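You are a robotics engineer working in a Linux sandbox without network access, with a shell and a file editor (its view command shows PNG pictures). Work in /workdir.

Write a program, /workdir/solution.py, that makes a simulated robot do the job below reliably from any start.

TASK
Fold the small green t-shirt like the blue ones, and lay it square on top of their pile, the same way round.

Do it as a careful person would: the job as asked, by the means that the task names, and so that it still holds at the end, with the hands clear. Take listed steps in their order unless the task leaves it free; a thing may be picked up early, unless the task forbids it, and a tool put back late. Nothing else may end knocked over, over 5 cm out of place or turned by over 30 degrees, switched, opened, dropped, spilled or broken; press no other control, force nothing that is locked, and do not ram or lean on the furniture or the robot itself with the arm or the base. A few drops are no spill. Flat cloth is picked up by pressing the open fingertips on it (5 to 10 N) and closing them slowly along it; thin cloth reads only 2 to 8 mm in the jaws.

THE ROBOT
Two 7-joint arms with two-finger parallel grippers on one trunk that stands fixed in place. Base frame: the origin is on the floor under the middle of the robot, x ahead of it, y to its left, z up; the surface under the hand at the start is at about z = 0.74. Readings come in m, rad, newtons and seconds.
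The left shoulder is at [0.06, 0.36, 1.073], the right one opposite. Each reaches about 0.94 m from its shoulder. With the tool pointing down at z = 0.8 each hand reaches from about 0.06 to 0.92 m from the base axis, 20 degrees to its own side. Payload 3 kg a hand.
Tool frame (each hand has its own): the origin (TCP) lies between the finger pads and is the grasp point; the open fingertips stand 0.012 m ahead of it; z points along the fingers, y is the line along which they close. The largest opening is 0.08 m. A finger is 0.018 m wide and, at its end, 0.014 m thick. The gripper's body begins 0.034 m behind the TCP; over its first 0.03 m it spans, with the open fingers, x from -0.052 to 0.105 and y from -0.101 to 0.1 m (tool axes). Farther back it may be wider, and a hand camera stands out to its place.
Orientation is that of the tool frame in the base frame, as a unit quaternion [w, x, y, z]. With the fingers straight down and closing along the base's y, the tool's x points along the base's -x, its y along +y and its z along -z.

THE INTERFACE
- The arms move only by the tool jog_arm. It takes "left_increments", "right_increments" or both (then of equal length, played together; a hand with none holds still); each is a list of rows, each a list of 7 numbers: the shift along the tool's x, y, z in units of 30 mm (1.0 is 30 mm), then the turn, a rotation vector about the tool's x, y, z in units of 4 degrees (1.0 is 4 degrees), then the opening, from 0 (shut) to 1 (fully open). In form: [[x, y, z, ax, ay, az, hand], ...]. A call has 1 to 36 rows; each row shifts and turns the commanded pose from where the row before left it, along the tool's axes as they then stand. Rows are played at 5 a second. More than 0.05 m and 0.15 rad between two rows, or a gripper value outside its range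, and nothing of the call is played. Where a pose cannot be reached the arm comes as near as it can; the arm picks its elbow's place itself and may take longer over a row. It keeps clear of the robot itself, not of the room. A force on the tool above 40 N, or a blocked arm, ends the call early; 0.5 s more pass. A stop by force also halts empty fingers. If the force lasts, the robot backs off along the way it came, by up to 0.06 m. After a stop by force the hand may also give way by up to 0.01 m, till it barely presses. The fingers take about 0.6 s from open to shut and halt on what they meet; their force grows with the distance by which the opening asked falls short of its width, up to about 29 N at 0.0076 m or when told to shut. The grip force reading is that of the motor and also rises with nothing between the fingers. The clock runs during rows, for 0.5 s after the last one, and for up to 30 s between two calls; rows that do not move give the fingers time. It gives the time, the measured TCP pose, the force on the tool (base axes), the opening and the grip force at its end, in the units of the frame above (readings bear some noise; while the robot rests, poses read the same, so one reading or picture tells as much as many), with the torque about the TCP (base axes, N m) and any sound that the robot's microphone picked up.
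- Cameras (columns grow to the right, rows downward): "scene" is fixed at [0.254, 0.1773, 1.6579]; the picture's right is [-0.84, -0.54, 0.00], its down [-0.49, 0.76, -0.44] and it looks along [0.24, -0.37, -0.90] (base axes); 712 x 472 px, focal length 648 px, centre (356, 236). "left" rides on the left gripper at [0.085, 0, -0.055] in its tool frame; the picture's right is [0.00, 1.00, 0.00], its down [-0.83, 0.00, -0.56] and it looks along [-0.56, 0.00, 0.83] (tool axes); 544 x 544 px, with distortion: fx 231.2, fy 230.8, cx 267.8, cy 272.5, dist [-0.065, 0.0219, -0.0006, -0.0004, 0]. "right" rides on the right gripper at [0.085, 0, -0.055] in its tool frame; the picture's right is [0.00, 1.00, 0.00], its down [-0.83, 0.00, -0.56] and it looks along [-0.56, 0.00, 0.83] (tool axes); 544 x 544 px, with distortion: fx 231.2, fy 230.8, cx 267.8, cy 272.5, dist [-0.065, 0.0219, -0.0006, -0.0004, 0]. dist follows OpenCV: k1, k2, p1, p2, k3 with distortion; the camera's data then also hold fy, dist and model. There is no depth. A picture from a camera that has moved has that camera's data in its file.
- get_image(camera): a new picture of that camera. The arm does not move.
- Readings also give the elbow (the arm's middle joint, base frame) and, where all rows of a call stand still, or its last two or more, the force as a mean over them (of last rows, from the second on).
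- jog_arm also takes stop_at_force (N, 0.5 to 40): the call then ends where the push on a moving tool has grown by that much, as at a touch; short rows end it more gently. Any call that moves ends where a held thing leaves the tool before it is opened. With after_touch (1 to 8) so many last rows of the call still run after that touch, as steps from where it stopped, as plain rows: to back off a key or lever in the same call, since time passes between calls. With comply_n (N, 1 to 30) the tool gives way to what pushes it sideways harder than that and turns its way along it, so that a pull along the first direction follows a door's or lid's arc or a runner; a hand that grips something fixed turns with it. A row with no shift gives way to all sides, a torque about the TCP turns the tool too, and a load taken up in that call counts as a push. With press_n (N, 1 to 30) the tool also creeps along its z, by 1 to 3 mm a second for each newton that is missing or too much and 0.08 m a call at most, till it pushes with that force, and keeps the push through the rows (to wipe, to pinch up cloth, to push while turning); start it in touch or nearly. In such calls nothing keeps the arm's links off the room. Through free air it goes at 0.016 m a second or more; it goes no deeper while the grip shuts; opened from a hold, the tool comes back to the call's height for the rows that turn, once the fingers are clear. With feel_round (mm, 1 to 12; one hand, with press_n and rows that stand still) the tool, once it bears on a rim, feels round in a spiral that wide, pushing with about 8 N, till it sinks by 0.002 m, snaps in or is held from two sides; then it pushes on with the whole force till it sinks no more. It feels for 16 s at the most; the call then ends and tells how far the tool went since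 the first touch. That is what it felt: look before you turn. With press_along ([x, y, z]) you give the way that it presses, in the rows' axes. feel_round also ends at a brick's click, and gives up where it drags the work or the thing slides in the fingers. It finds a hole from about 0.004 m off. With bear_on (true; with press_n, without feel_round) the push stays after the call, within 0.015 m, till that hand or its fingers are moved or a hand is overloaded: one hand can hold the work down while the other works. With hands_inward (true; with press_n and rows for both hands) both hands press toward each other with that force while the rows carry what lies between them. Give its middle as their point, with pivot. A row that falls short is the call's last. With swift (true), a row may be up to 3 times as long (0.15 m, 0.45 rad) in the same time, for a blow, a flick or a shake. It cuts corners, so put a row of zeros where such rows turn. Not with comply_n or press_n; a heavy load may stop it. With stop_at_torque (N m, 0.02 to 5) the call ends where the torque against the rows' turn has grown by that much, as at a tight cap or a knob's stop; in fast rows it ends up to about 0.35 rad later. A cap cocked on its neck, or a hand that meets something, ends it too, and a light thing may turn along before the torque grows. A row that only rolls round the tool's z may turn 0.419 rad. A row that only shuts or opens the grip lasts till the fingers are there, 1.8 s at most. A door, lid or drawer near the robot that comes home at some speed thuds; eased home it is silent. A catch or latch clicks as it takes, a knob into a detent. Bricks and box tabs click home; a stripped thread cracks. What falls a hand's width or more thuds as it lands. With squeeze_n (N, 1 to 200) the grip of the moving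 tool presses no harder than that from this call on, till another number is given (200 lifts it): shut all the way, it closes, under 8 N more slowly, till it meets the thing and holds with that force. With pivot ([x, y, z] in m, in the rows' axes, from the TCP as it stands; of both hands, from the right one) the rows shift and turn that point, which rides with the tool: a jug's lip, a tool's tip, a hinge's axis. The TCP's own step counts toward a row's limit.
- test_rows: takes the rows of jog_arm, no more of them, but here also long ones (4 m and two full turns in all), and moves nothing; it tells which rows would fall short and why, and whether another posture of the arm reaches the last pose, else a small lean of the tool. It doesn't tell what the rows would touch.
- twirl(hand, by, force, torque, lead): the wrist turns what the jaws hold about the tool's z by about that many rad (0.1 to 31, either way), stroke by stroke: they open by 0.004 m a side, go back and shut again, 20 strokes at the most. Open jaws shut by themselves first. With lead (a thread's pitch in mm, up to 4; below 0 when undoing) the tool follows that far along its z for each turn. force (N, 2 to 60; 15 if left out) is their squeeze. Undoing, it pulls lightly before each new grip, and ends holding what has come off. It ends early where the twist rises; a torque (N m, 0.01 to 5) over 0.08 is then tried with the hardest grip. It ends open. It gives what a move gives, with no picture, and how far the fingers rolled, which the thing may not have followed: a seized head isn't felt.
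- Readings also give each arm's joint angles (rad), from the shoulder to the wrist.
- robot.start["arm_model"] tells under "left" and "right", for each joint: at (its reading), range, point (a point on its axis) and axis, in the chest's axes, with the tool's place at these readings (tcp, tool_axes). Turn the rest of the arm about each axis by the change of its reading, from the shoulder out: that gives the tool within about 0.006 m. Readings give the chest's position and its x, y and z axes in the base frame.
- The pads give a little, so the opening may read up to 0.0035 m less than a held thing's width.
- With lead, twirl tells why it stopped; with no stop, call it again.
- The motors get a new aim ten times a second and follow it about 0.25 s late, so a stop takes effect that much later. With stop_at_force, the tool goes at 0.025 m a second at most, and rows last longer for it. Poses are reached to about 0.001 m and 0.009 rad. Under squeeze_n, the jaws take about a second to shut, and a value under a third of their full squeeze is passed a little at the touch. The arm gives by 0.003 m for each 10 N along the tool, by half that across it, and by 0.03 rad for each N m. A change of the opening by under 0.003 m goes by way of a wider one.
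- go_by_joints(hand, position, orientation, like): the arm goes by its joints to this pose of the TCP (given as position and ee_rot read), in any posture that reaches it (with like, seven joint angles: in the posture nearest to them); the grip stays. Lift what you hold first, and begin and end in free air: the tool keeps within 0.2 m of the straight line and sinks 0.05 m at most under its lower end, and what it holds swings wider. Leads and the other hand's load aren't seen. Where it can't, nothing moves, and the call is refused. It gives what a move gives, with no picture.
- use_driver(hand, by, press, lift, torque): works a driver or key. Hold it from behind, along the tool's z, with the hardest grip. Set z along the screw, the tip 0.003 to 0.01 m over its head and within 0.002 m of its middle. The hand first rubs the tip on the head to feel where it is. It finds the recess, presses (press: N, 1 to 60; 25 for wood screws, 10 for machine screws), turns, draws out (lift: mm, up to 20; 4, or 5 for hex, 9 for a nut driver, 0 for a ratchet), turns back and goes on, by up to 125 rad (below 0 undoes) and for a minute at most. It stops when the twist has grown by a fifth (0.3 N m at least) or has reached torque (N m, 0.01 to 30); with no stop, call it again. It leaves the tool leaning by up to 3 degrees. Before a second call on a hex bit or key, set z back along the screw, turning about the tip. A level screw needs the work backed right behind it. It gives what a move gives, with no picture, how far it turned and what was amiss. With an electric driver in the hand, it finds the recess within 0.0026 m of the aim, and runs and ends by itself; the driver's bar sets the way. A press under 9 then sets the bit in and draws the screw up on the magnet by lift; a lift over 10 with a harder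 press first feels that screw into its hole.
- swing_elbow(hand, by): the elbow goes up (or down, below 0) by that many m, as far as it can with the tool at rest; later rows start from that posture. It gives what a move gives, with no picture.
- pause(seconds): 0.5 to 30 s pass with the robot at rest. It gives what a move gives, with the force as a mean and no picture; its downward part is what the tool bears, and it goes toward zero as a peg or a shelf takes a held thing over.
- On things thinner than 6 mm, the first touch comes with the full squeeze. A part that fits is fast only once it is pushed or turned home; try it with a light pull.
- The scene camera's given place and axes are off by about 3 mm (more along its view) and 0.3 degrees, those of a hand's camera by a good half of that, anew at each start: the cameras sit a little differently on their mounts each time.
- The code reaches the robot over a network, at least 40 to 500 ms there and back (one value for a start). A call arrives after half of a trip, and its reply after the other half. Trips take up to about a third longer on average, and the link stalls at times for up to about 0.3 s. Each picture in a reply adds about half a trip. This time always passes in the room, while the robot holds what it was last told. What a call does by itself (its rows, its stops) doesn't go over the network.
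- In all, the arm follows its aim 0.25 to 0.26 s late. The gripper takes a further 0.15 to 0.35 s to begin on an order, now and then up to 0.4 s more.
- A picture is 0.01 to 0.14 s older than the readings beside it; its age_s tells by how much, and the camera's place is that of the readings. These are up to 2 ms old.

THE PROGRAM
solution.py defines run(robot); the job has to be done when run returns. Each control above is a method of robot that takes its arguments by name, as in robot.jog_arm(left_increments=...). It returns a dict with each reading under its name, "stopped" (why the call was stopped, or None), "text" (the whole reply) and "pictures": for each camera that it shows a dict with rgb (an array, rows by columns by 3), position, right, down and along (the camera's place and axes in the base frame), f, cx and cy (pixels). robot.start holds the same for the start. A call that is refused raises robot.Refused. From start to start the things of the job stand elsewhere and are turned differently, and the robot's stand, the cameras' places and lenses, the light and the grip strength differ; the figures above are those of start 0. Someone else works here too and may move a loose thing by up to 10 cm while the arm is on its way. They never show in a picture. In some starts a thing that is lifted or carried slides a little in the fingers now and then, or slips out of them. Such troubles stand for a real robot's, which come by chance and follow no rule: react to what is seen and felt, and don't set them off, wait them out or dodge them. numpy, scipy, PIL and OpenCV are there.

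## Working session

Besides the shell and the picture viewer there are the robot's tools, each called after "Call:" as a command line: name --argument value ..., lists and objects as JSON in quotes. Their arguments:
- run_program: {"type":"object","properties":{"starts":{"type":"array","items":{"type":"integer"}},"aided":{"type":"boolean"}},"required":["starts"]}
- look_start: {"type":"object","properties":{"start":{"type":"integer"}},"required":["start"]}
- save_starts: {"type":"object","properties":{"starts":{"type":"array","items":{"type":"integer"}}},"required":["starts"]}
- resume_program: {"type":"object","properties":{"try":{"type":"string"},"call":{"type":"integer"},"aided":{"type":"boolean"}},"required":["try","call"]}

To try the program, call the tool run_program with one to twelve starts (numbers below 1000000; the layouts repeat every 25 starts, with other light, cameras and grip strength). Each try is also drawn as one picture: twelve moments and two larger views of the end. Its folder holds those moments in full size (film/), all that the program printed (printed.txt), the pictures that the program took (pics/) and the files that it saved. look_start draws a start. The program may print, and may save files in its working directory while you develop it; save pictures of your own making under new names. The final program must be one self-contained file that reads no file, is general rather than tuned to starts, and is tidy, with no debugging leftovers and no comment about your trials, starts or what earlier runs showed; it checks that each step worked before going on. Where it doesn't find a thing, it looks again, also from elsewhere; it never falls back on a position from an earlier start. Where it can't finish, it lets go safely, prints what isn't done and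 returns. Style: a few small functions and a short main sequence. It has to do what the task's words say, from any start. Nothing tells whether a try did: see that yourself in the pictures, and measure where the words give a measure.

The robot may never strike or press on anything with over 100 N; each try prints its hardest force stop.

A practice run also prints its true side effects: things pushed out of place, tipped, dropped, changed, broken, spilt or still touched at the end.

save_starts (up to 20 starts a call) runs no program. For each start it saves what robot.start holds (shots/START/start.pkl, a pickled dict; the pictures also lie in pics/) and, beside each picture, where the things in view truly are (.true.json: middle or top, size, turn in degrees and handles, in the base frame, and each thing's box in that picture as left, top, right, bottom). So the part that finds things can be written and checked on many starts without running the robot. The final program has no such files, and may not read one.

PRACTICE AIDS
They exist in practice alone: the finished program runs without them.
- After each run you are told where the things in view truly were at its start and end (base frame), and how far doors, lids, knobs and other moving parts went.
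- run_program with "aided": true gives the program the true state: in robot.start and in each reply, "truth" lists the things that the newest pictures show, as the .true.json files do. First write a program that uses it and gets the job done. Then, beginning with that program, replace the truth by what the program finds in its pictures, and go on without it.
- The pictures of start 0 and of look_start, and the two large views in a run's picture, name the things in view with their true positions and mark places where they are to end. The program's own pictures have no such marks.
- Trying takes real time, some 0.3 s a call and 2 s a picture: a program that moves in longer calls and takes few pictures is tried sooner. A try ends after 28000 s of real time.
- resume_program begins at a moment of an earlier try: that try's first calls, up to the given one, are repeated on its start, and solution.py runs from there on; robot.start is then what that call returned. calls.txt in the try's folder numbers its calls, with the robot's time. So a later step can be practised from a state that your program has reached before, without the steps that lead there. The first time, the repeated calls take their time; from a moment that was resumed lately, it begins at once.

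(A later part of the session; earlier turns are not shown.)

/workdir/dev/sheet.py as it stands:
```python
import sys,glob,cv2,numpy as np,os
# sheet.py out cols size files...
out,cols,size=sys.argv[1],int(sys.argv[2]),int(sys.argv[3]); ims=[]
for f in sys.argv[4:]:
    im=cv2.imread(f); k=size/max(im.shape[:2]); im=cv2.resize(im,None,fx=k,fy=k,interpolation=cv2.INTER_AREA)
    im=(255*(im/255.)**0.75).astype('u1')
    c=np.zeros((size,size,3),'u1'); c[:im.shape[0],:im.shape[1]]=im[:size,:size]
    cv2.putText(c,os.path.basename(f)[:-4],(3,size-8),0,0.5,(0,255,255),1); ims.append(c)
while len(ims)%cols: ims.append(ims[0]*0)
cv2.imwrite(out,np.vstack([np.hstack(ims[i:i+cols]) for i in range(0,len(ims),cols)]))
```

Call:
run_program --starts '[2,27,52,77]' --aided true

```text
start 2: the program ran to its end; ended at 66 s after 58 calls; force stops 8, the hardest at 55 N; side effects: none; picture: runs/006_start2/film.png
truly, at the start (base frame, m): small green t-shirt middle [0.542, 0.006, 0.742]; folded blue t-shirt middle [0.433, -0.423, 0.771], turned -69.0 degrees; folded blue t-shirt middle [0.441, -0.414, 0.75], turned -71.0 degrees
truly, at the end (base frame, m): small green t-shirt middle [0.543, 0.028, 0.744]; folded blue t-shirt middle [0.433, -0.423, 0.771], turned -69.0 degrees; folded blue t-shirt middle [0.441, -0.414, 0.75], turned -71.0 degrees
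0318, 0.8551] F[3.6, -0.2, 0.4] o=0.0 g=24.7
STOP stopped in row 4 (left hand): the force on the tool passed its limit at 51 N (the readings are from after the stop) (hand on the other arm); the commanded pose is now the measured one
top t=38.2 18:02:03 | l [0.387, 0.0617, 0.8387] F[-0.2, 0.3, -1.0] o=0.0084 g=4.0 | r [0.4893, -0.0337, 0.8416] F[0.3, 0.5, 0.6] o=0.0 g=24.9
STOP stopped in row 4 (right hand): the force on the tool passed its limit at 46 N (the readings are from after the stop) (hand on the other arm); the commanded pose is now the measured one
down t=39.7 18:02:07 | l [0.4075, 0.062, 0.852] F[0.5, -0.1, -0.2] o=0.0 g=0.0 | r [0.5154, -0.0277, 0.8566] F[-0.1, 0.1, -0.6] o=0.0122 g=3.6
STOP stopped in row 3 (right hand): the force on the tool passed its limit at 51 N (the readings are from after the stop) (hand on the other arm); the commanded pose is now the measured one
released t=41.1 18:02:12 | l [0.4541, 0.0677, 0.8342] F[3.5, 2.5, -2.6] o=0.025 g=0.1 | r [0.5636, -0.0192, 0.8379] F[2.6, 0.3, -2.3] o=0.0055 g=0.0
STOP stopped in row 3 (left hand): the force on the tool passed its limit at 46 N (the readings are from after the stop) (hand on the other arm); the commanded pose is now the measured one
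look t=42.2 18:02:14 | l [0.4824, 0.0778, 0.8928] F[-0.5, -0.2, 0.8] o=0.0597 g=0.0 | r [0.5849, -0.0292, 0.8973] F[0.1, 0.9, 1.7] o=0.0596 g=0.1
packet [0.51830623 0.0490791 ] 2.098805335098426 0.4379259082658594 0.2766450312178191
over t=47.9 18:02:23 | l [0.5102, 0.3992, 0.9983] F[0.9, 0.2, 0.1] o=0.0597 g=0.0 | r [0.5137, 0.1705, 0.7769] F[-0.1, -0.2, 0.0] o=0.0649 g=0.1
SHORT {'right': np.float64(0.020255444218973982)} : [[1.0, 0.0, 0.0002], [0.0, 1.0, -0.0001], [-0.0002, 0.0001, 1.0]]
stops so far: 9, the hardest at 55 N
pinched t=51.1 18:02:45 | l [0.51, 0.3992, 0.9984] F[-0.3, 0.1, 0.5] o=0.0597 g=0.1 | r [0.5154, 0.1414, 0.7543] F[0.8, 1.8, 8.8] o=0.0 g=24.7
hang t=55.1 18:03:07 | l [0.5103, 0.3992, 0.9982] F[-0.2, 0.5, -0.1] o=0.0597 g=0.0 | r [0.5236, -0.0904, 1.0134] F[0.2, 0.1, -0.9] o=0.0 g=25.1
at pile t=58.7 18:03:15 | l [0.5102, 0.3992, 0.9982] F[1.5, -0.3, -0.3] o=0.0597 g=0.1 | r [0.4108, -0.3666, 1.0086] F[-0.2, 0.1, -0.8] o=0.0 g=25.6
laid t=62.9 18:03:25 | l [0.5101, 0.3993, 0.9983] F[0.3, -0.6, 0.3] o=0.0597 g=0.0 | r [0.4682, -0.511, 0.8086] F[0.5, -0.3, -0.5] o=0.0 g=24.3
done t=66.1 18:03:31 | l [0.5101, 0.3987, 0.9985] F[-0.2, -1.3, -0.9] o=0.0597 g=0.1 | r [0.4741, -0.4224, 1.0513] F[0.1, -0.8, -0.9] o=0.0602 g=0.0

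start 27: the program ran to its end; ended at 82 s after 58 calls; force stops 5, the hardest at 58 N; side effects: none; picture: runs/006_start27/film.png
truly, at the start (base frame, m): small green t-shirt middle [0.542, 0.006, 0.742]; folded blue t-shirt middle [0.433, -0.423, 0.771], turned -69.0 degrees; folded blue t-shirt middle [0.441, -0.414, 0.75], turned -71.0 degrees
truly, at the end (base frame, m): small green t-shirt middle [0.54, 0.035, 0.744]; folded blue t-shirt middle [0.433, -0.423, 0.771], turned -69.0 degrees; folded blue t-shirt middle [0.441, -0.414, 0.75], turned -71.0 degrees
575572624739 0.010408304681632612
strip [0.50832605 0.05580563] 5.915816308429404 0.4376241295973047 0.27421358997090495
STOP stopped in row 8 (left hand): the force on the tool passed its limit at 44 N (the readings are from after the stop) (hand on the other arm); the commanded pose is now the measured one
over t=37.2 18:02:01 | l [0.3792, 0.0842, 0.8709] F[0.7, 0.4, -1.1] o=0.04 g=0.1 | r [0.4614, -0.0355, 0.8775] F[-1.1, 0.2, -1.8] o=0.0405 g=0.1
SHORT {'left': np.float64(0.01874317655383826), 'right': np.float64(0.018704075057655496)} : [[1.0, 0.0, 0.0001], [0.0, 1.0, 0.0], [-0.0001, 0.0, 1.0]]
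stops so far: 6, the hardest at 58 N
pinched t=40.5 18:02:05 | l [0.3982, 0.0867, 0.8498] F[-3.5, 3.4, 0.1] o=0.0 g=22.3 | r [0.479, -0.0334, 0.8564] F[3.2, -2.8, 1.3] o=0.0001 g=21.9
top t=45.2 18:02:10 | l [0.4929, 0.1094, 0.9079] F[-0.2, 0.5, -0.3] o=0.0 g=21.6 | r [0.5028, -0.0005, 0.906] F[0.5, 0.2, 0.0] o=0.0001 g=21.6
down t=49.3 18:02:21 | l [0.6712, 0.1294, 0.7731] F[0.0, 0.4, 1.3] o=0.0 g=21.4 | r [0.6833, 0.017, 0.7757] F[-0.3, 0.5, 0.7] o=0.0001 g=21.6
released t=52.1 18:02:31 | l [0.7109, 0.1334, 0.873] F[-0.2, 0.2, -1.4] o=0.0249 g=0.1 | r [0.7205, 0.019, 0.8725] F[0.3, -0.7, -0.8] o=0.0247 g=0.1
look t=55.2 18:02:34 | l [0.649, 0.2139, 1.1109] F[0.0, -0.3, 0.5] o=0.0599 g=0.1 | r [0.6508, -0.0818, 1.1102] F[-0.1, 0.4, -0.3] o=0.0601 g=0.1
packet [0.54146508 0.05553251] 5.1482480638434405 0.40861590636585815 0.27209366250016626
over t=60.4 18:02:43 | l [0.535, 0.4071, 1.0041] F[0.3, -0.2, 0.1] o=0.0599 g=0.0 | r [0.5307, 0.1815, 0.7796] F[0.2, -0.2, 0.3] o=0.055 g=0.0
SHORT {'right': np.float64(0.02292381929583897)} : [[1.0, 0.0, 0.0002], [0.0, 1.0, 0.0001], [-0.0002, -0.0001, 1.0]]
stops so far: 6, the hardest at 58 N
pinched t=63.7 18:02:58 | l [0.5348, 0.4069, 1.0042] F[0.2, -0.4, -0.1] o=0.0599 g=0.1 | r [0.5333, 0.1571, 0.7543] F[-1.7, -1.1, 11.0] o=0.0002 g=22.0
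hang t=68.2 18:03:24 | l [0.5353, 0.4068, 1.0041] F[0.7, 0.4, 0.6] o=0.0599 g=0.1 | r [0.5549, -0.0806, 1.0186] F[0.6, -0.2, -0.3] o=0.0002 g=21.9
at pile t=72.5 18:03:34 | l [0.5354, 0.4069, 1.0041] F[0.7, -0.3, -0.4] o=0.0599 g=0.0 | r [0.4131, -0.3686, 1.0136] F[0.2, 0.1, 0.3] o=0.0002 g=22.2
laid t=77.2 18:03:42 | l [0.5352, 0.4068, 1.0042] F[0.6, -0.6, -0.1] o=0.0599 g=0.0 | r [0.4695, -0.5154, 0.81] F[0.1, 0.2, 0.2] o=0.0002 g=22.2
done t=80.9 18:03:48 | l [0.5354, 0.4064, 1.0042] F[0.2, -0.7, 0.7] o=0.0599 g=0.0 | r [0.4735, -0.4245, 1.0488] F[-0.1, -0.9, -0.5] o=0.0598 g=0.0

start 52: the program ran to its end; ended at 74 s after 58 calls; force stops 0; side effects: none; picture: runs/006_start52/film.png
truly, at the start (base frame, m): small green t-shirt middle [0.542, 0.006, 0.742]; folded blue t-shirt middle [0.433, -0.423, 0.771], turned -69.0 degrees; folded blue t-shirt middle [0.441, -0.414, 0.75], turned -71.0 degrees
truly, at the end (base frame, m): small green t-shirt middle [0.587, 0.027, 0.75]; folded blue t-shirt middle [0.433, -0.423, 0.771], turned -69.0 degrees; folded blue t-shirt middle [0.441, -0.414, 0.75], turned -71.0 degrees
s blocked (arm near the other arm); the commanded pose is now the measured one
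released t=27.2 18:01:20 | l [0.3966, 0.0301, 0.8524] F[-0.4, 0.1, -0.6] o=0.0147 g=4.1 | r [0.5657, 0.0288, 0.8508] F[-0.4, -0.6, 0.2] o=0.0245 g=1.6
look t=29.2 18:01:22 | l [0.5701, 0.1489, 1.1133] F[-0.3, 0.0, 0.3] o=0.0601 g=0.0 | r [0.5711, -0.1492, 1.113] F[0.7, 0.0, -1.0] o=0.06 g=0.1
moved [-0.00016227 -0.00308914] -0.3702529107070927 0.0008035074469306717
strip [0.51542219 0.04387072] 5.936834347988607 0.46501114260939835 0.2728784277680823
over t=33.7 18:01:35 | l [0.2892, 0.0756, 0.7635] F[-0.5, -0.7, -0.8] o=0.04 g=0.0 | r [0.2989, -0.0392, 0.7627] F[-0.4, -0.1, 0.2] o=0.0398 g=0.0
pinched t=37.1 18:02:24 | l [0.3068, 0.0758, 0.7551] F[-1.6, -1.2, 6.5] o=0.0 g=26.0 | r [0.3159, -0.0355, 0.7551] F[-2.2, -0.9, 9.1] o=0.0018 g=33.4
top t=40.5 18:03:00 | l [0.5, 0.1007, 0.9158] F[-0.4, -0.7, 0.5] o=0.0 g=25.6 | r [0.5124, -0.0132, 0.9149] F[-0.1, 0.1, -0.7] o=0.0018 g=33.0
down t=44.2 18:03:52 | l [0.6919, 0.1168, 0.7731] F[-0.5, 0.8, 0.1] o=0.0 g=26.1 | r [0.7025, 0.0068, 0.7737] F[0.1, 0.4, 0.8] o=0.0018 g=33.3
released t=46.6 18:04:16 | l [0.7302, 0.1252, 0.8736] F[0.7, 0.5, -0.5] o=0.0251 g=0.1 | r [0.7428, 0.0116, 0.8695] F[-0.7, 0.3, -1.0] o=0.0251 g=0.0
look t=49.7 18:04:18 | l [0.6566, 0.2022, 1.1112] F[0.7, 0.1, 0.2] o=0.0601 g=0.1 | r [0.6593, -0.0974, 1.1152] F[-0.2, 0.2, -0.1] o=0.0598 g=0.1
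packet [0.59091122 0.03038835] -64.74480440857565 0.3317361907697189 0.2651809251917527
over t=54.7 18:04:25 | l [0.5862, 0.3807, 1.0018] F[0.0, -0.1, -0.3] o=0.0601 g=0.1 | r [0.6987, 0.0811, 0.7755] F[0.5, 0.1, 0.5] o=0.0549 g=0.1
SHORT {'right': np.float64(0.01870537892214494)} : [[1.0, 0.0, 0.0002], [0.0, 1.0, 0.0], [-0.0002, 0.0, 1.0]]
stops so far: 3
pinched t=57.9 18:04:45 | l [0.5861, 0.3807, 1.0018] F[-0.2, 0.4, 0.1] o=0.0601 g=0.0 | r [0.6775, 0.0709, 0.7545] F[1.8, 1.7, 9.0] o=0.0 g=25.6
hang t=62.0 18:05:05 | l [0.5866, 0.3808, 1.0017] F[-0.8, -0.3, 0.6] o=0.0601 g=0.1 | r [0.4701, -0.0275, 1.0133] F[0.2, 0.9, 0.1] o=0.0 g=25.4
at pile t=66.1 18:05:12 | l [0.5866, 0.381, 1.0017] F[-0.1, -0.4, 0.2] o=0.0601 g=0.1 | r [0.4109, -0.3657, 1.0075] F[0.4, -0.2, 0.4] o=0.0 g=25.5
laid t=70.4 18:05:18 | l [0.5865, 0.3811, 1.0017] F[-0.9, 0.1, -0.5] o=0.0601 g=0.1 | r [0.4697, -0.5143, 0.8063] F[0.1, 0.6, 0.7] o=0.0 g=25.6
done t=73.9 18:05:24 | l [0.5865, 0.3811, 1.0016] F[-0.2, -0.4, 0.1] o=0.0601 g=0.1 | r [0.4772, -0.4246, 1.0519] F[-0.5, 0.0, -0.3] o=0.0596 g=0.1

start 77: the program ran to its end; ended at 108 s after 58 calls; force stops 0; side effects: none; picture: runs/006_start77/film.png
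truly, at the start (base frame, m): small green t-shirt middle [0.542, 0.006, 0.742]; folded blue t-shirt middle [0.433, -0.423, 0.771], turned -69.0 degrees; folded blue t-shirt middle [0.441, -0.414, 0.75], turned -71.0 degrees
truly, at the end (base frame, m): small green t-shirt middle [0.425, -0.402, 0.796]; folded blue t-shirt middle [0.435, -0.424, 0.771], turned -69.0 degrees; folded blue t-shirt middle [0.441, -0.414, 0.75], turned -71.0 degrees
g=35.2 | r [0.3318, 0.052, 0.7613] F[0.0, 0.3, 1.7] o=0.0024 g=7.1
released t=46.1 18:05:45 | l [0.6223, -0.0916, 0.8701] F[-0.2, 0.2, 0.0] o=0.025 g=0.1 | r [0.3324, 0.0113, 0.8662] F[-0.8, 0.2, -0.8] o=0.0256 g=0.1
look t=49.5 18:05:48 | l [0.5676, 0.1456, 1.1101] F[0.3, -0.2, -0.5] o=0.0604 g=0.1 | r [0.5703, -0.1547, 1.1114] F[0.3, 0.0, 0.9] o=0.0604 g=0.1
moved [-0.00414907  0.00340516] 2.708532413653125 0.001472940618393131
strip [0.5202315  0.00209669] -1.8683357331899686 0.4483038105085436 0.17522806679094632
over t=55.1 18:06:00 | l [0.3087, 0.0682, 0.7661] F[0.5, 1.0, 0.8] o=0.0403 g=0.1 | r [0.3012, -0.0433, 0.7619] F[-0.5, -0.1, 0.2] o=0.0405 g=0.1
pinched t=59.7 18:06:58 | l [0.3268, 0.066, 0.757] F[-1.7, -0.5, 6.9] o=0.0025 g=35.3 | r [0.3206, -0.0428, 0.7578] F[-2.1, 0.3, 7.4] o=0.0017 g=34.9
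top t=63.5 18:07:56 | l [0.5127, 0.0618, 0.9075] F[0.1, 0.3, 0.1] o=0.0025 g=34.6 | r [0.508, -0.0545, 0.9095] F[-0.8, -0.5, 0.1] o=0.0017 g=35.0
down t=69.4 18:09:50 | l [0.6962, 0.0515, 0.7739] F[-0.3, -0.1, 0.6] o=0.0025 g=34.7 | r [0.6921, -0.0594, 0.7722] F[0.9, -0.3, -0.2] o=0.0017 g=34.7
released t=73.0 18:10:52 | l [0.7401, 0.0508, 0.8709] F[1.3, -0.3, -0.6] o=0.0246 g=0.1 | r [0.7333, -0.0595, 0.8725] F[0.6, 0.3, 0.1] o=0.0249 g=0.1
look t=76.4 18:11:00 | l [0.6603, 0.151, 1.1134] F[0.1, 0.4, 0.1] o=0.0596 g=0.1 | r [0.6638, -0.153, 1.1105] F[0.6, -0.2, -0.2] o=0.0595 g=0.0
packet [ 0.61913562 -0.0045002 ] -1.195341356798517 0.22365609436301737 0.17811339549943694
over t=82.3 18:11:16 | l [0.6088, 0.3433, 1.0024] F[-0.4, 0.2, 0.6] o=0.0596 g=0.1 | r [0.618, 0.076, 0.7743] F[0.6, 0.2, -0.1] o=0.0447 g=0.0
SHORT {'right': np.float64(0.011690482399219985)} : [[1.0, 0.0, 0.0002], [0.0, 1.0, 0.0], [-0.0002, 0.0, 1.0]]
pinched t=86.1 18:12:24 | l [0.6085, 0.3432, 1.0026] F[-0.5, -0.1, 0.7] o=0.0596 g=0.0 | r [0.6183, 0.0591, 0.7608] F[-0.2, 2.9, 9.2] o=0.0041 g=34.7
hang t=91.4 18:13:50 | l [0.6088, 0.3432, 1.0024] F[0.6, -0.1, 0.0] o=0.0596 g=0.0 | r [0.6164, -0.0967, 0.9331] F[-0.2, -0.3, -1.2] o=0.0041 g=34.7
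at pile t=97.1 18:15:15 | l [0.6086, 0.3433, 1.0026] F[-0.1, 0.1, -1.0] o=0.0596 g=0.0 | r [0.4138, -0.3682, 0.9305] F[-0.3, -0.5, -1.2] o=0.004 g=35.0
laid t=101.9 18:16:36 | l [0.6089, 0.3432, 1.0024] F[0.4, -0.1, 0.1] o=0.0596 g=0.2 | r [0.4571, -0.4812, 0.809] F[-0.4, -0.5, 0.3] o=0.0041 g=35.0
done t=106.5 18:17:44 | l [0.6088, 0.3428, 1.0025] F[0.0, -0.6, 0.5] o=0.0596 g=0.1 | r [0.4768, -0.4264, 1.0508] F[0.6, 0.4, 0.1] o=0.0602 g=0.1
```

```bash
cd /workdir; ls runs
```

```text
002_start1
004_start0
005_start1
005_start12
005_start2
006_start2
006_start27
006_start52
006_start77
```

```bash
cd /workdir; for s in 2 27 52 77; do echo == $s; head -22 runs/006_start$s/printed.txt | cut -c1-210; done; ls runs/006_start77 runs/006_start77/pics/*.png | tr '\n' ' ' | sed 's#runs/006_start77/pics/##g'
```

```text
== 2
VARIANT 2
look t=1.3 17:57:34 | l [0.5838, 0.1557, 1.1124] F[-0.1, 0.2, -1.3] o=0.06 g=0.1 | r [0.5845, -0.1435, 1.1118] F[0.5, 0.1, -0.1] o=0.06 g=0.0
-0.22123723489846273 0.16299390159620514 [0.1112125  0.25211457]
over t=5.3 17:57:44 | l [0.3267, -0.1354, 0.7593] F[-0.1, -0.6, 0.3] o=0.045 g=0.1 | r [0.6172, -0.2391, 0.7592] F[0.1, -0.5, -0.3] o=0.0501 g=0.0
pinched t=9.3 17:58:56 | l [0.3291, -0.1177, 0.7546] F[0.4, -1.4, 7.3] o=0.0039 g=31.9 | r [0.62, -0.2166, 0.7542] F[-0.7, -1.7, 7.3] o=0.0029 g=31.9
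top t=11.2 17:59:45 | l [0.3292, -0.0767, 0.7869] F[0.1, 0.0, -0.7] o=0.0037 g=32.2 | r [0.6246, -0.0984, 0.8647] F[-0.7, -0.3, 0.1] o=0.0029 g=32.1
down t=13.5 18:00:36 | l [0.3325, -0.0464, 0.7634] F[1.1, -0.6, 0.7] o=0.0037 g=32.1 | r [0.636, 0.016, 0.7658] F[-0.1, 0.6, -0.1] o=0.0029 g=32.1
released t=16.4 18:01:20 | l [0.3363, -0.008, 0.8625] F[0.2, -0.7, -0.6] o=0.0246 g=0.0 | r [0.6377, 0.0534, 0.8627] F[0.2, 0.2, -0.9] o=0.0253 g=0.1
SHORT {'left': np.float64(0.2987908131181872), 'right': np.float64(0.2437313294191481)} : [[1.0, 0.0, 0.0], [0.0, 1.0, 0.0], [0.0, 0.0, 1.0]]
look t=18.7 18:01:23 | l [0.3863, 0.0275, 0.9162] F[0.6, 0.1, 0.5] o=0.0594 g=0.0 | r [0.6207, 0.0038, 0.9265] F[-0.3, 0.3, -0.2] o=0.0603 g=0.1
moved [ 0.00108904 -0.01127577] 0.13446257446486895 0.0010941968685848522
SHORT {'right': np.float64(0.29634413327624687), 'left': np.float64(0.27919203841883034)} : [[1.0, 0.0, 0.0], [0.0, 1.0, -0.0001], [0.0, 0.0001, 1.0]]
over t=23.1 18:01:33 | l [0.4496, 0.0756, 0.8922] F[-8.6, 0.0, 0.9] o=0.0497 g=0.1 | r [0.5725, 0.0309, 0.9061] F[8.5, 1.9, -1.2] o=0.0453 g=0.1
SHORT {'right': np.float64(0.01806263391460982), 'left': np.float64(0.016746766414237124)} : [[1.0, 0.0, 0.0], [0.0, 1.0, 0.0], [0.0, 0.0, 1.0]]
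pinched t=26.4 18:01:37 | l [0.4481, 0.0539, 0.8731] F[-7.5, 0.3, -0.6] o=0.0002 g=23.3 | r [0.5698, 0.0098, 0.8857] F[7.4, 0.1, 2.1] o=0.0 g=22.0
STOP stopped in row 2 (right hand): the force on the tool passed its limit at 49 N (the readings are from after the stop) (hand on the other arm); the commanded pose is now the measured one
top t=27.3 18:01:39 | l [0.4515, 0.0602, 0.8652] F[0.5, -0.2, -0.6] o=0.0002 g=22.8 | r [0.5655, 0.0133, 0.8763] F[0.8, -0.3, -0.9] o=0.0082 g=3.7
STOP stopped in row 2 (left hand): the arm was blocked (hand on the other arm); the commanded pose is now the measured one
down t=28.5 18:01:44 | l [0.452, 0.0582, 0.8622] F[-0.4, -0.2, -0.5] o=0.0002 g=23.4 | r [0.5656, 0.0091, 0.8719] F[-0.3, -0.1, -1.6] o=0.0001 g=0.1
STOP stopped in row 2 (left hand): the force on the tool passed its limit at 55 N (the readings are from after the stop) (hand on the other arm); the commanded pose is now the measured one
released t=29.8 18:01:49 | l [0.4537, 0.052, 0.8537] F[-0.1, 0.9, -1.0] o=0.019 g=0.1 | r [0.5611, 0.0039, 0.862] F[0.2, 0.3, -0.6] o=0.0252 g=0.0
STOP stopped in row 3 (left hand): the force on the tool passed its limit at 40 N (the readings are from after the stop); the commanded pose is now the measured one
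== 27
VARIANT 0
look t=2.2 17:57:30 | l [0.5841, 0.1545, 1.1121] F[0.2, -0.2, 0.1] o=0.06 g=0.0 | r [0.5838, -0.1452, 1.1129] F[-0.4, 0.7, 0.1] o=0.0601 g=0.3
-0.22243781715994232 0.16463006359263174 [0.11372931 0.25317706]
over t=7.4 17:57:44 | l [0.3252, -0.136, 0.7587] F[0.1, 0.5, -0.1] o=0.0351 g=0.0 | r [0.6195, -0.2391, 0.7592] F[0.4, 0.2, -0.8] o=0.04 g=0.0
pinched t=11.4 17:59:11 | l [0.3264, -0.1223, 0.7544] F[-1.2, -0.7, 8.5] o=0.0034 g=28.1 | r [0.622, -0.2214, 0.7545] F[-0.8, -1.5, 7.9] o=0.0043 g=11.1
top t=13.5 17:59:55 | l [0.3283, -0.0727, 0.7912] F[0.1, -0.9, -0.5] o=0.0034 g=28.0 | r [0.629, -0.0948, 0.8566] F[-0.4, -0.3, 0.2] o=0.0043 g=10.1
down t=16.4 18:00:40 | l [0.3319, -0.0303, 0.7624] F[-0.9, 0.0, 0.3] o=0.0034 g=27.9 | r [0.6374, 0.0305, 0.765] F[0.6, 0.9, 0.2] o=0.0043 g=10.2
released t=19.1 18:01:22 | l [0.3356, 0.0079, 0.8625] F[0.7, 0.4, -1.0] o=0.0252 g=0.1 | r [0.641, 0.0694, 0.8656] F[0.7, -0.3, -1.1] o=0.0254 g=0.1
SHORT {'left': np.float64(0.2737493779444882), 'right': np.float64(0.21026246243905009)} : [[1.0, 0.0, -0.0002], [0.0, 1.0, 0.0], [0.0002, 0.0, 1.0]]
look t=20.4 18:01:25 | l [0.4003, 0.0483, 0.9307] F[-0.6, 0.8, -0.1] o=0.0604 g=0.0 | r [0.6162, -0.0092, 0.9554] F[-0.4, 0.0, -1.0] o=0.06 g=0.0
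moved [-0.00217659 -0.00505394] 0.3604103635550093 0.0010965062844603129
STOP stopped in row 3 (right hand): the force on the tool passed its limit at 40 N (the readings are from after the stop) (hand on the other arm); the commanded pose is now the measured one
over t=24.6 18:01:35 | l [0.4425, 0.0807, 0.9102] F[-2.6, -1.4, -0.3] o=0.0403 g=0.0 | r [0.5687, 0.0234, 0.9327] F[2.1, 0.9, -0.4] o=0.0353 g=0.1
SHORT {'right': np.float64(0.033655973180488574), 'left': np.float64(0.023613596689648984)} : [[1.0, 0.0, 0.0], [0.0, 1.0, 0.0], [0.0, 0.0, 1.0]]
stops so far: 1, the hardest at 40 N
pinched t=28.1 18:01:39 | l [0.4406, 0.0629, 0.8842] F[-0.8, -0.1, 0.8] o=0.0001 g=22.4 | r [0.5658, 0.008, 0.8967] F[0.8, -0.3, 0.5] o=0.0 g=20.7
STOP stopped in row 3 (right hand): the force on the tool passed its limit at 58 N (the readings are from after the stop) (hand on the other arm); the commanded pose is now the measured one
top t=29.2 18:01:41 | l [0.4477, 0.0732, 0.8714] F[-0.2, 0.4, -0.1] o=0.0001 g=21.7 | r [0.5637, 0.0129, 0.8826] F[0.9, 0.1, -1.2] o=0.0139 g=0.1
STOP stopped in row 2 (left hand): the arm was blocked (hand on the other arm); the commanded pose is now the measured one
down t=30.8 18:01:47 | l [0.45, 0.0707, 0.868] F[0.1, 0.0, -0.5] o=0.0001 g=22.0 | r [0.5631, 0.0085, 0.8779] F[0.4, -0.8, -0.2] o=0.0002 g=0.1
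STOP stopped in row 2 (right hand): the force on the tool passed its limit at 48 N (the readings are from after the stop) (hand on the other arm); the commanded pose is now the measured one
released t=32.4 18:01:52 | l [0.4511, 0.0639, 0.8585] F[1.1, 0.2, -1.5] o=0.0251 g=0.0 | r [0.5636, 0.0002, 0.8659] F[1.6, -0.8, -1.6] o=0.0084 g=0.0
== 52
VARIANT 1
look t=1.8 17:57:34 | l [0.5847, 0.1569, 1.1108] F[0.3, 0.7, -0.1] o=0.0602 g=0.0 | r [0.5828, -0.1432, 1.1101] F[0.4, 0.1, 0.0] o=0.06 g=0.2
-0.22091655603377994 0.16414102872138533 [0.11266769 0.25242977]
over t=5.7 17:57:43 | l [0.3207, -0.1406, 0.7621] F[-1.1, -0.3, 0.7] o=0.0349 g=0.0 | r [0.5885, -0.223, 0.7604] F[-0.3, 0.4, 1.0] o=0.0399 g=0.0
pinched t=9.1 17:58:57 | l [0.3229, -0.1261, 0.7543] F[-0.1, -1.2, 8.4] o=0.0009 g=0.5 | r [0.5904, -0.2059, 0.7544] F[-1.2, -1.0, 6.7] o=0.0025 g=33.3
top t=11.1 17:59:34 | l [0.3279, -0.0762, 0.7912] F[0.1, -0.2, 0.3] o=0.0006 g=0.0 | r [0.5955, -0.0926, 0.8419] F[0.2, -1.0, -0.5] o=0.0025 g=33.0
down t=13.4 18:00:07 | l [0.3312, -0.0316, 0.7628] F[-0.5, 0.1, 0.2] o=0.0006 g=0.1 | r [0.602, 0.0095, 0.7651] F[-0.2, -0.5, 0.4] o=0.0025 g=32.8
released t=15.7 18:00:37 | l [0.3352, 0.0054, 0.8637] F[0.5, -0.2, -0.7] o=0.0245 g=0.0 | r [0.6055, 0.0507, 0.8656] F[0.1, 0.6, -0.4] o=0.0255 g=0.1
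SHORT {'left': np.float64(0.3423492545467485), 'right': np.float64(0.27758021507251573)} : [[1.0, 0.0, 0.0], [0.0, 1.0, 0.0], [0.0, 0.0, 1.0]]
look t=17.0 18:00:54 | l [0.3556, 0.0171, 0.8847] F[-0.5, 0.6, -0.2] o=0.0593 g=0.1 | r [0.6016, 0.0265, 0.8961] F[0.6, -0.1, -0.8] o=0.0603 g=0.0
moved [-0.0011778  -0.00510183] 0.63509760093152 0.0018914360255230717
STOP stopped in row 2 (left hand): the arm was blocked (arm near the other arm); the commanded pose is now the measured one
over t=20.8 18:01:04 | l [0.3691, 0.0278, 0.8816] F[0.7, 1.4, -0.2] o=0.0397 g=0.1 | r [0.5902, 0.0339, 0.893] F[-1.4, 2.6, -0.2] o=0.0352 g=0.1
SHORT {'right': np.float64(0.029903451177826668), 'left': np.float64(0.016675162691959212)} : [[1.0, 0.0, 0.0], [0.0, 1.0, -0.0001], [0.0, 0.0001, 1.0]]
stops so far: 1
pinched t=24.2 18:01:08 | l [0.3659, 0.0077, 0.8628] F[0.5, 0.2, 0.6] o=0.0 g=25.2 | r [0.5899, 0.015, 0.8609] F[-0.3, 0.2, 0.5] o=0.0001 g=26.0
SHORT {'right': np.float64(0.24684217989031776), 'left': np.float64(0.2177282260591704)} : [[1.0, 0.0, 0.0], [0.0, 1.0, 0.0], [0.0, 0.0, 1.0]]
stops so far: 1
top t=25.2 18:01:11 | l [0.3969, 0.0302, 0.8523] F[-0.5, 0.1, -0.1] o=0.0 g=25.7 | r [0.5658, 0.0288, 0.8508] F[0.1, -0.3, -0.8] o=0.0001 g=25.7
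STOP stopped in row 1 (left hand): the arm was blocked (arm near the other arm); the commanded pose is now the measured one
down t=26.2 18:01:16 | l [0.3966, 0.0301, 0.8524] F[-0.3, 0.0, -0.4] o=0.0 g=25.3 | r [0.5657, 0.0288, 0.8508] F[0.2, 0.1, -0.6] o=0.0001 g=25.7
STOP stopped in row 1 (left hand): the arm was blocked (arm near the other arm); the commanded pose is now the measured one
== 77
VARIANT 3
look t=2.3 17:57:35 | l [0.5843, 0.1574, 1.1106] F[0.5, -0.2, -0.2] o=0.06 g=0.0 | r [0.5856, -0.1439, 1.1129] F[-1.0, -0.1, -0.3] o=0.06 g=0.1
-0.2223481568061761 0.1639417635202657 [0.11238537 0.25342586]
over t=7.8 17:57:48 | l [0.3164, -0.1419, 0.7608] F[0.9, 0.6, 0.5] o=0.0284 g=0.1 | r [0.6116, -0.2476, 0.7576] F[0.0, 0.2, -0.5] o=0.0331 g=0.1
pinched t=11.3 17:58:53 | l [0.3172, -0.1318, 0.7544] F[-0.7, -2.1, 7.6] o=0.0003 g=13.1 | r [0.6133, -0.2339, 0.7545] F[1.0, -2.6, 7.2] o=0.0019 g=35.1
top t=13.8 17:59:49 | l [0.3261, -0.0733, 0.7901] F[-0.4, 0.2, 1.4] o=0.0003 g=12.1 | r [0.623, -0.0944, 0.8416] F[0.0, 0.0, -0.1] o=0.0019 g=34.7
down t=17.4 18:01:09 | l [0.3299, -0.0246, 0.7612] F[-0.6, -0.7, -0.2] o=0.0003 g=12.6 | r [0.6329, 0.0382, 0.7651] F[-1.3, 0.1, -0.3] o=0.0019 g=35.2
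released t=21.1 18:02:02 | l [0.3287, 0.0162, 0.8638] F[0.5, 0.9, 0.4] o=0.0249 g=0.2 | r [0.6373, 0.0768, 0.8621] F[0.9, -0.4, -1.5] o=0.0249 g=0.1
look t=24.8 18:02:06 | l [0.5732, 0.1557, 1.1082] F[-0.4, -0.1, -0.5] o=0.0598 g=0.1 | r [0.5703, -0.1465, 1.1135] F[0.4, 0.3, 0.0] o=0.0599 g=0.0
moved [-0.00131836 -0.01009801] 0.39410070114583673 0.0007366456560946196
over t=31.2 18:02:21 | l [0.6412, 0.2355, 0.7621] F[0.4, 0.5, -0.7] o=0.0331 g=0.1 | r [0.3436, 0.1697, 0.7601] F[-0.2, -0.2, 0.4] o=0.0279 g=0.2
pinched t=35.0 18:03:05 | l [0.6415, 0.2227, 0.7547] F[-0.3, 2.8, 7.7] o=0.0023 g=35.6 | r [0.3426, 0.1603, 0.7546] F[-1.4, 1.0, 7.5] o=0.0024 g=7.2
top t=37.5 18:03:56 | l [0.6356, 0.0826, 0.8451] F[0.4, 0.5, 0.5] o=0.0022 g=34.6 | r [0.3362, 0.1015, 0.789] F[0.0, 0.6, 0.2] o=0.0024 g=6.8
down t=41.8 18:05:08 | l [0.6274, -0.0484, 0.7686] F[0.6, 0.0, 0.1] o=0.0022 g=35.2 | r [0.3318, 0.052, 0.7613] F[0.0, 0.3, 1.7] o=0.0024 g=7.1
released t=46.1 18:05:45 | l [0.6223, -0.0916, 0.8701] F[-0.2, 0.2, 0.0] o=0.025 g=0.1 | r [0.3324, 0.0113, 0.8662] F[-0.8, 0.2, -0.8] o=0.0256 g=0.1
look t=49.5 18:05:48 | l [0.5676, 0.1456, 1.1101] F[0.3, -0.2, -0.5] o=0.0604 g=0.1 | r [0.5703, -0.1547, 1.1114] F[0.3, 0.0, 0.9] o=0.0604 g=0.1
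moved [-0.00414907  0.00340516] 2.708532413653125 0.001472940618393131
strip [0.5202315  0.00209669] -1.8683357331899686 0.4483038105085436 0.17522806679094632
over t=55.1 18:06:00 | l [0.3087, 0.0682, 0.7661] F[0.5, 1.0, 0.8] o=0.0403 g=0.1 | r [0.3012, -0.0433, 0.7619] F[-0.5, -0.1, 0.2] o=0.0405 g=0.1
pinched t=59.7 18:06:58 | l [0.3268, 0.066, 0.757] F[-1.7, -0.5, 6.9] o=0.0025 g=35.3 | r [0.3206, -0.0428, 0.7578] F[-2.1, 0.3, 7.4] o=0.0017 g=34.9
top t=63.5 18:07:56 | l [0.5127, 0.0618, 0.9075] F[0.1, 0.3, 0.1] o=0.0025 g=34.6 | r [0.508, -0.0545, 0.9095] F[-0.8, -0.5, 0.1] o=0.0017 g=35.0
down t=69.4 18:09:50 | l [0.6962, 0.0515, 0.7739] F[-0.3, -0.1, 0.6] o=0.0025 g=34.7 | r [0.6921, -0.0594, 0.7722] F[0.9, -0.3, -0.2] o=0.0017 g=34.7
000_left.png 000_right.png 000_scene.png 002_left.png 003_right.png 009_left.png 010_right.png 012_left.png 013_right.png 017_left.png 018_right.png 024_left.png 025_right.png 027_left.png 028_right.png 033_left.png 034_right.png 040_left.png 041_right.png 044_left.png 045_right.png 049_left.png 050_right.png 055_right.png 056_left.png 059_left.png 060_right.png 061_scene.png 063_left.png 064_right.png 066_scene.png 068_right.png 069_scene.png 071_right.png 072_scene.png  runs/006_start77: calls.txt film film.png final.png packet.png pics printed.txt side-1.png side1.png solution.py 
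```

View /workdir/runs/006_start77/film.png

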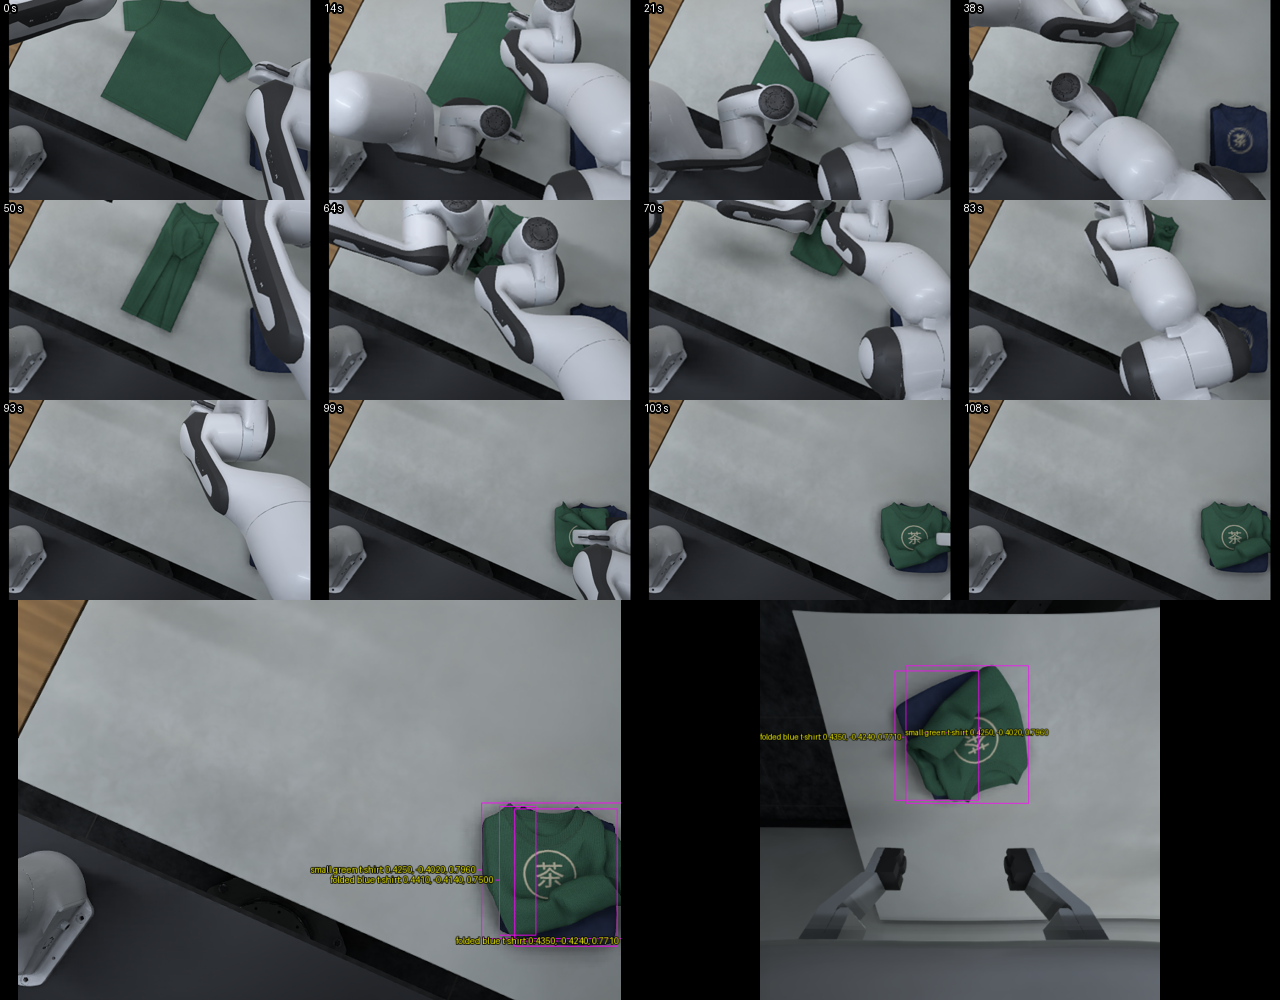

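```bash
cd /workdir; python3 -c "
import cv2,numpy as np
d='runs/006_start77/'
a=cv2.imread(d+'side-1.png')[:,:600]; b=cv2.imread(d+'side1.png')[:,:600]; c=cv2.imread(d+'packet.png'); e=cv2.imread(d+'final.png')
top=np.hstack([a,b,np.zeros((600,400,3),'u1')]); top[:400,1200:]=cv2.imread('runs/006_start2/side-1.png')[100:500,100:500]
cv2.imwrite('dev/a.png',np.vstack([top,np.hstack([c,e])]))"
p=runs/006_start77/pics; python3 dev/sheet.py dev/b.png 4 400 $p/{009_left,010_right,012_left,013_right,040_left,041_right,044_left,055_right,059_left,060_right,063_left,066_scene}.png
```

```text
(no output)
```

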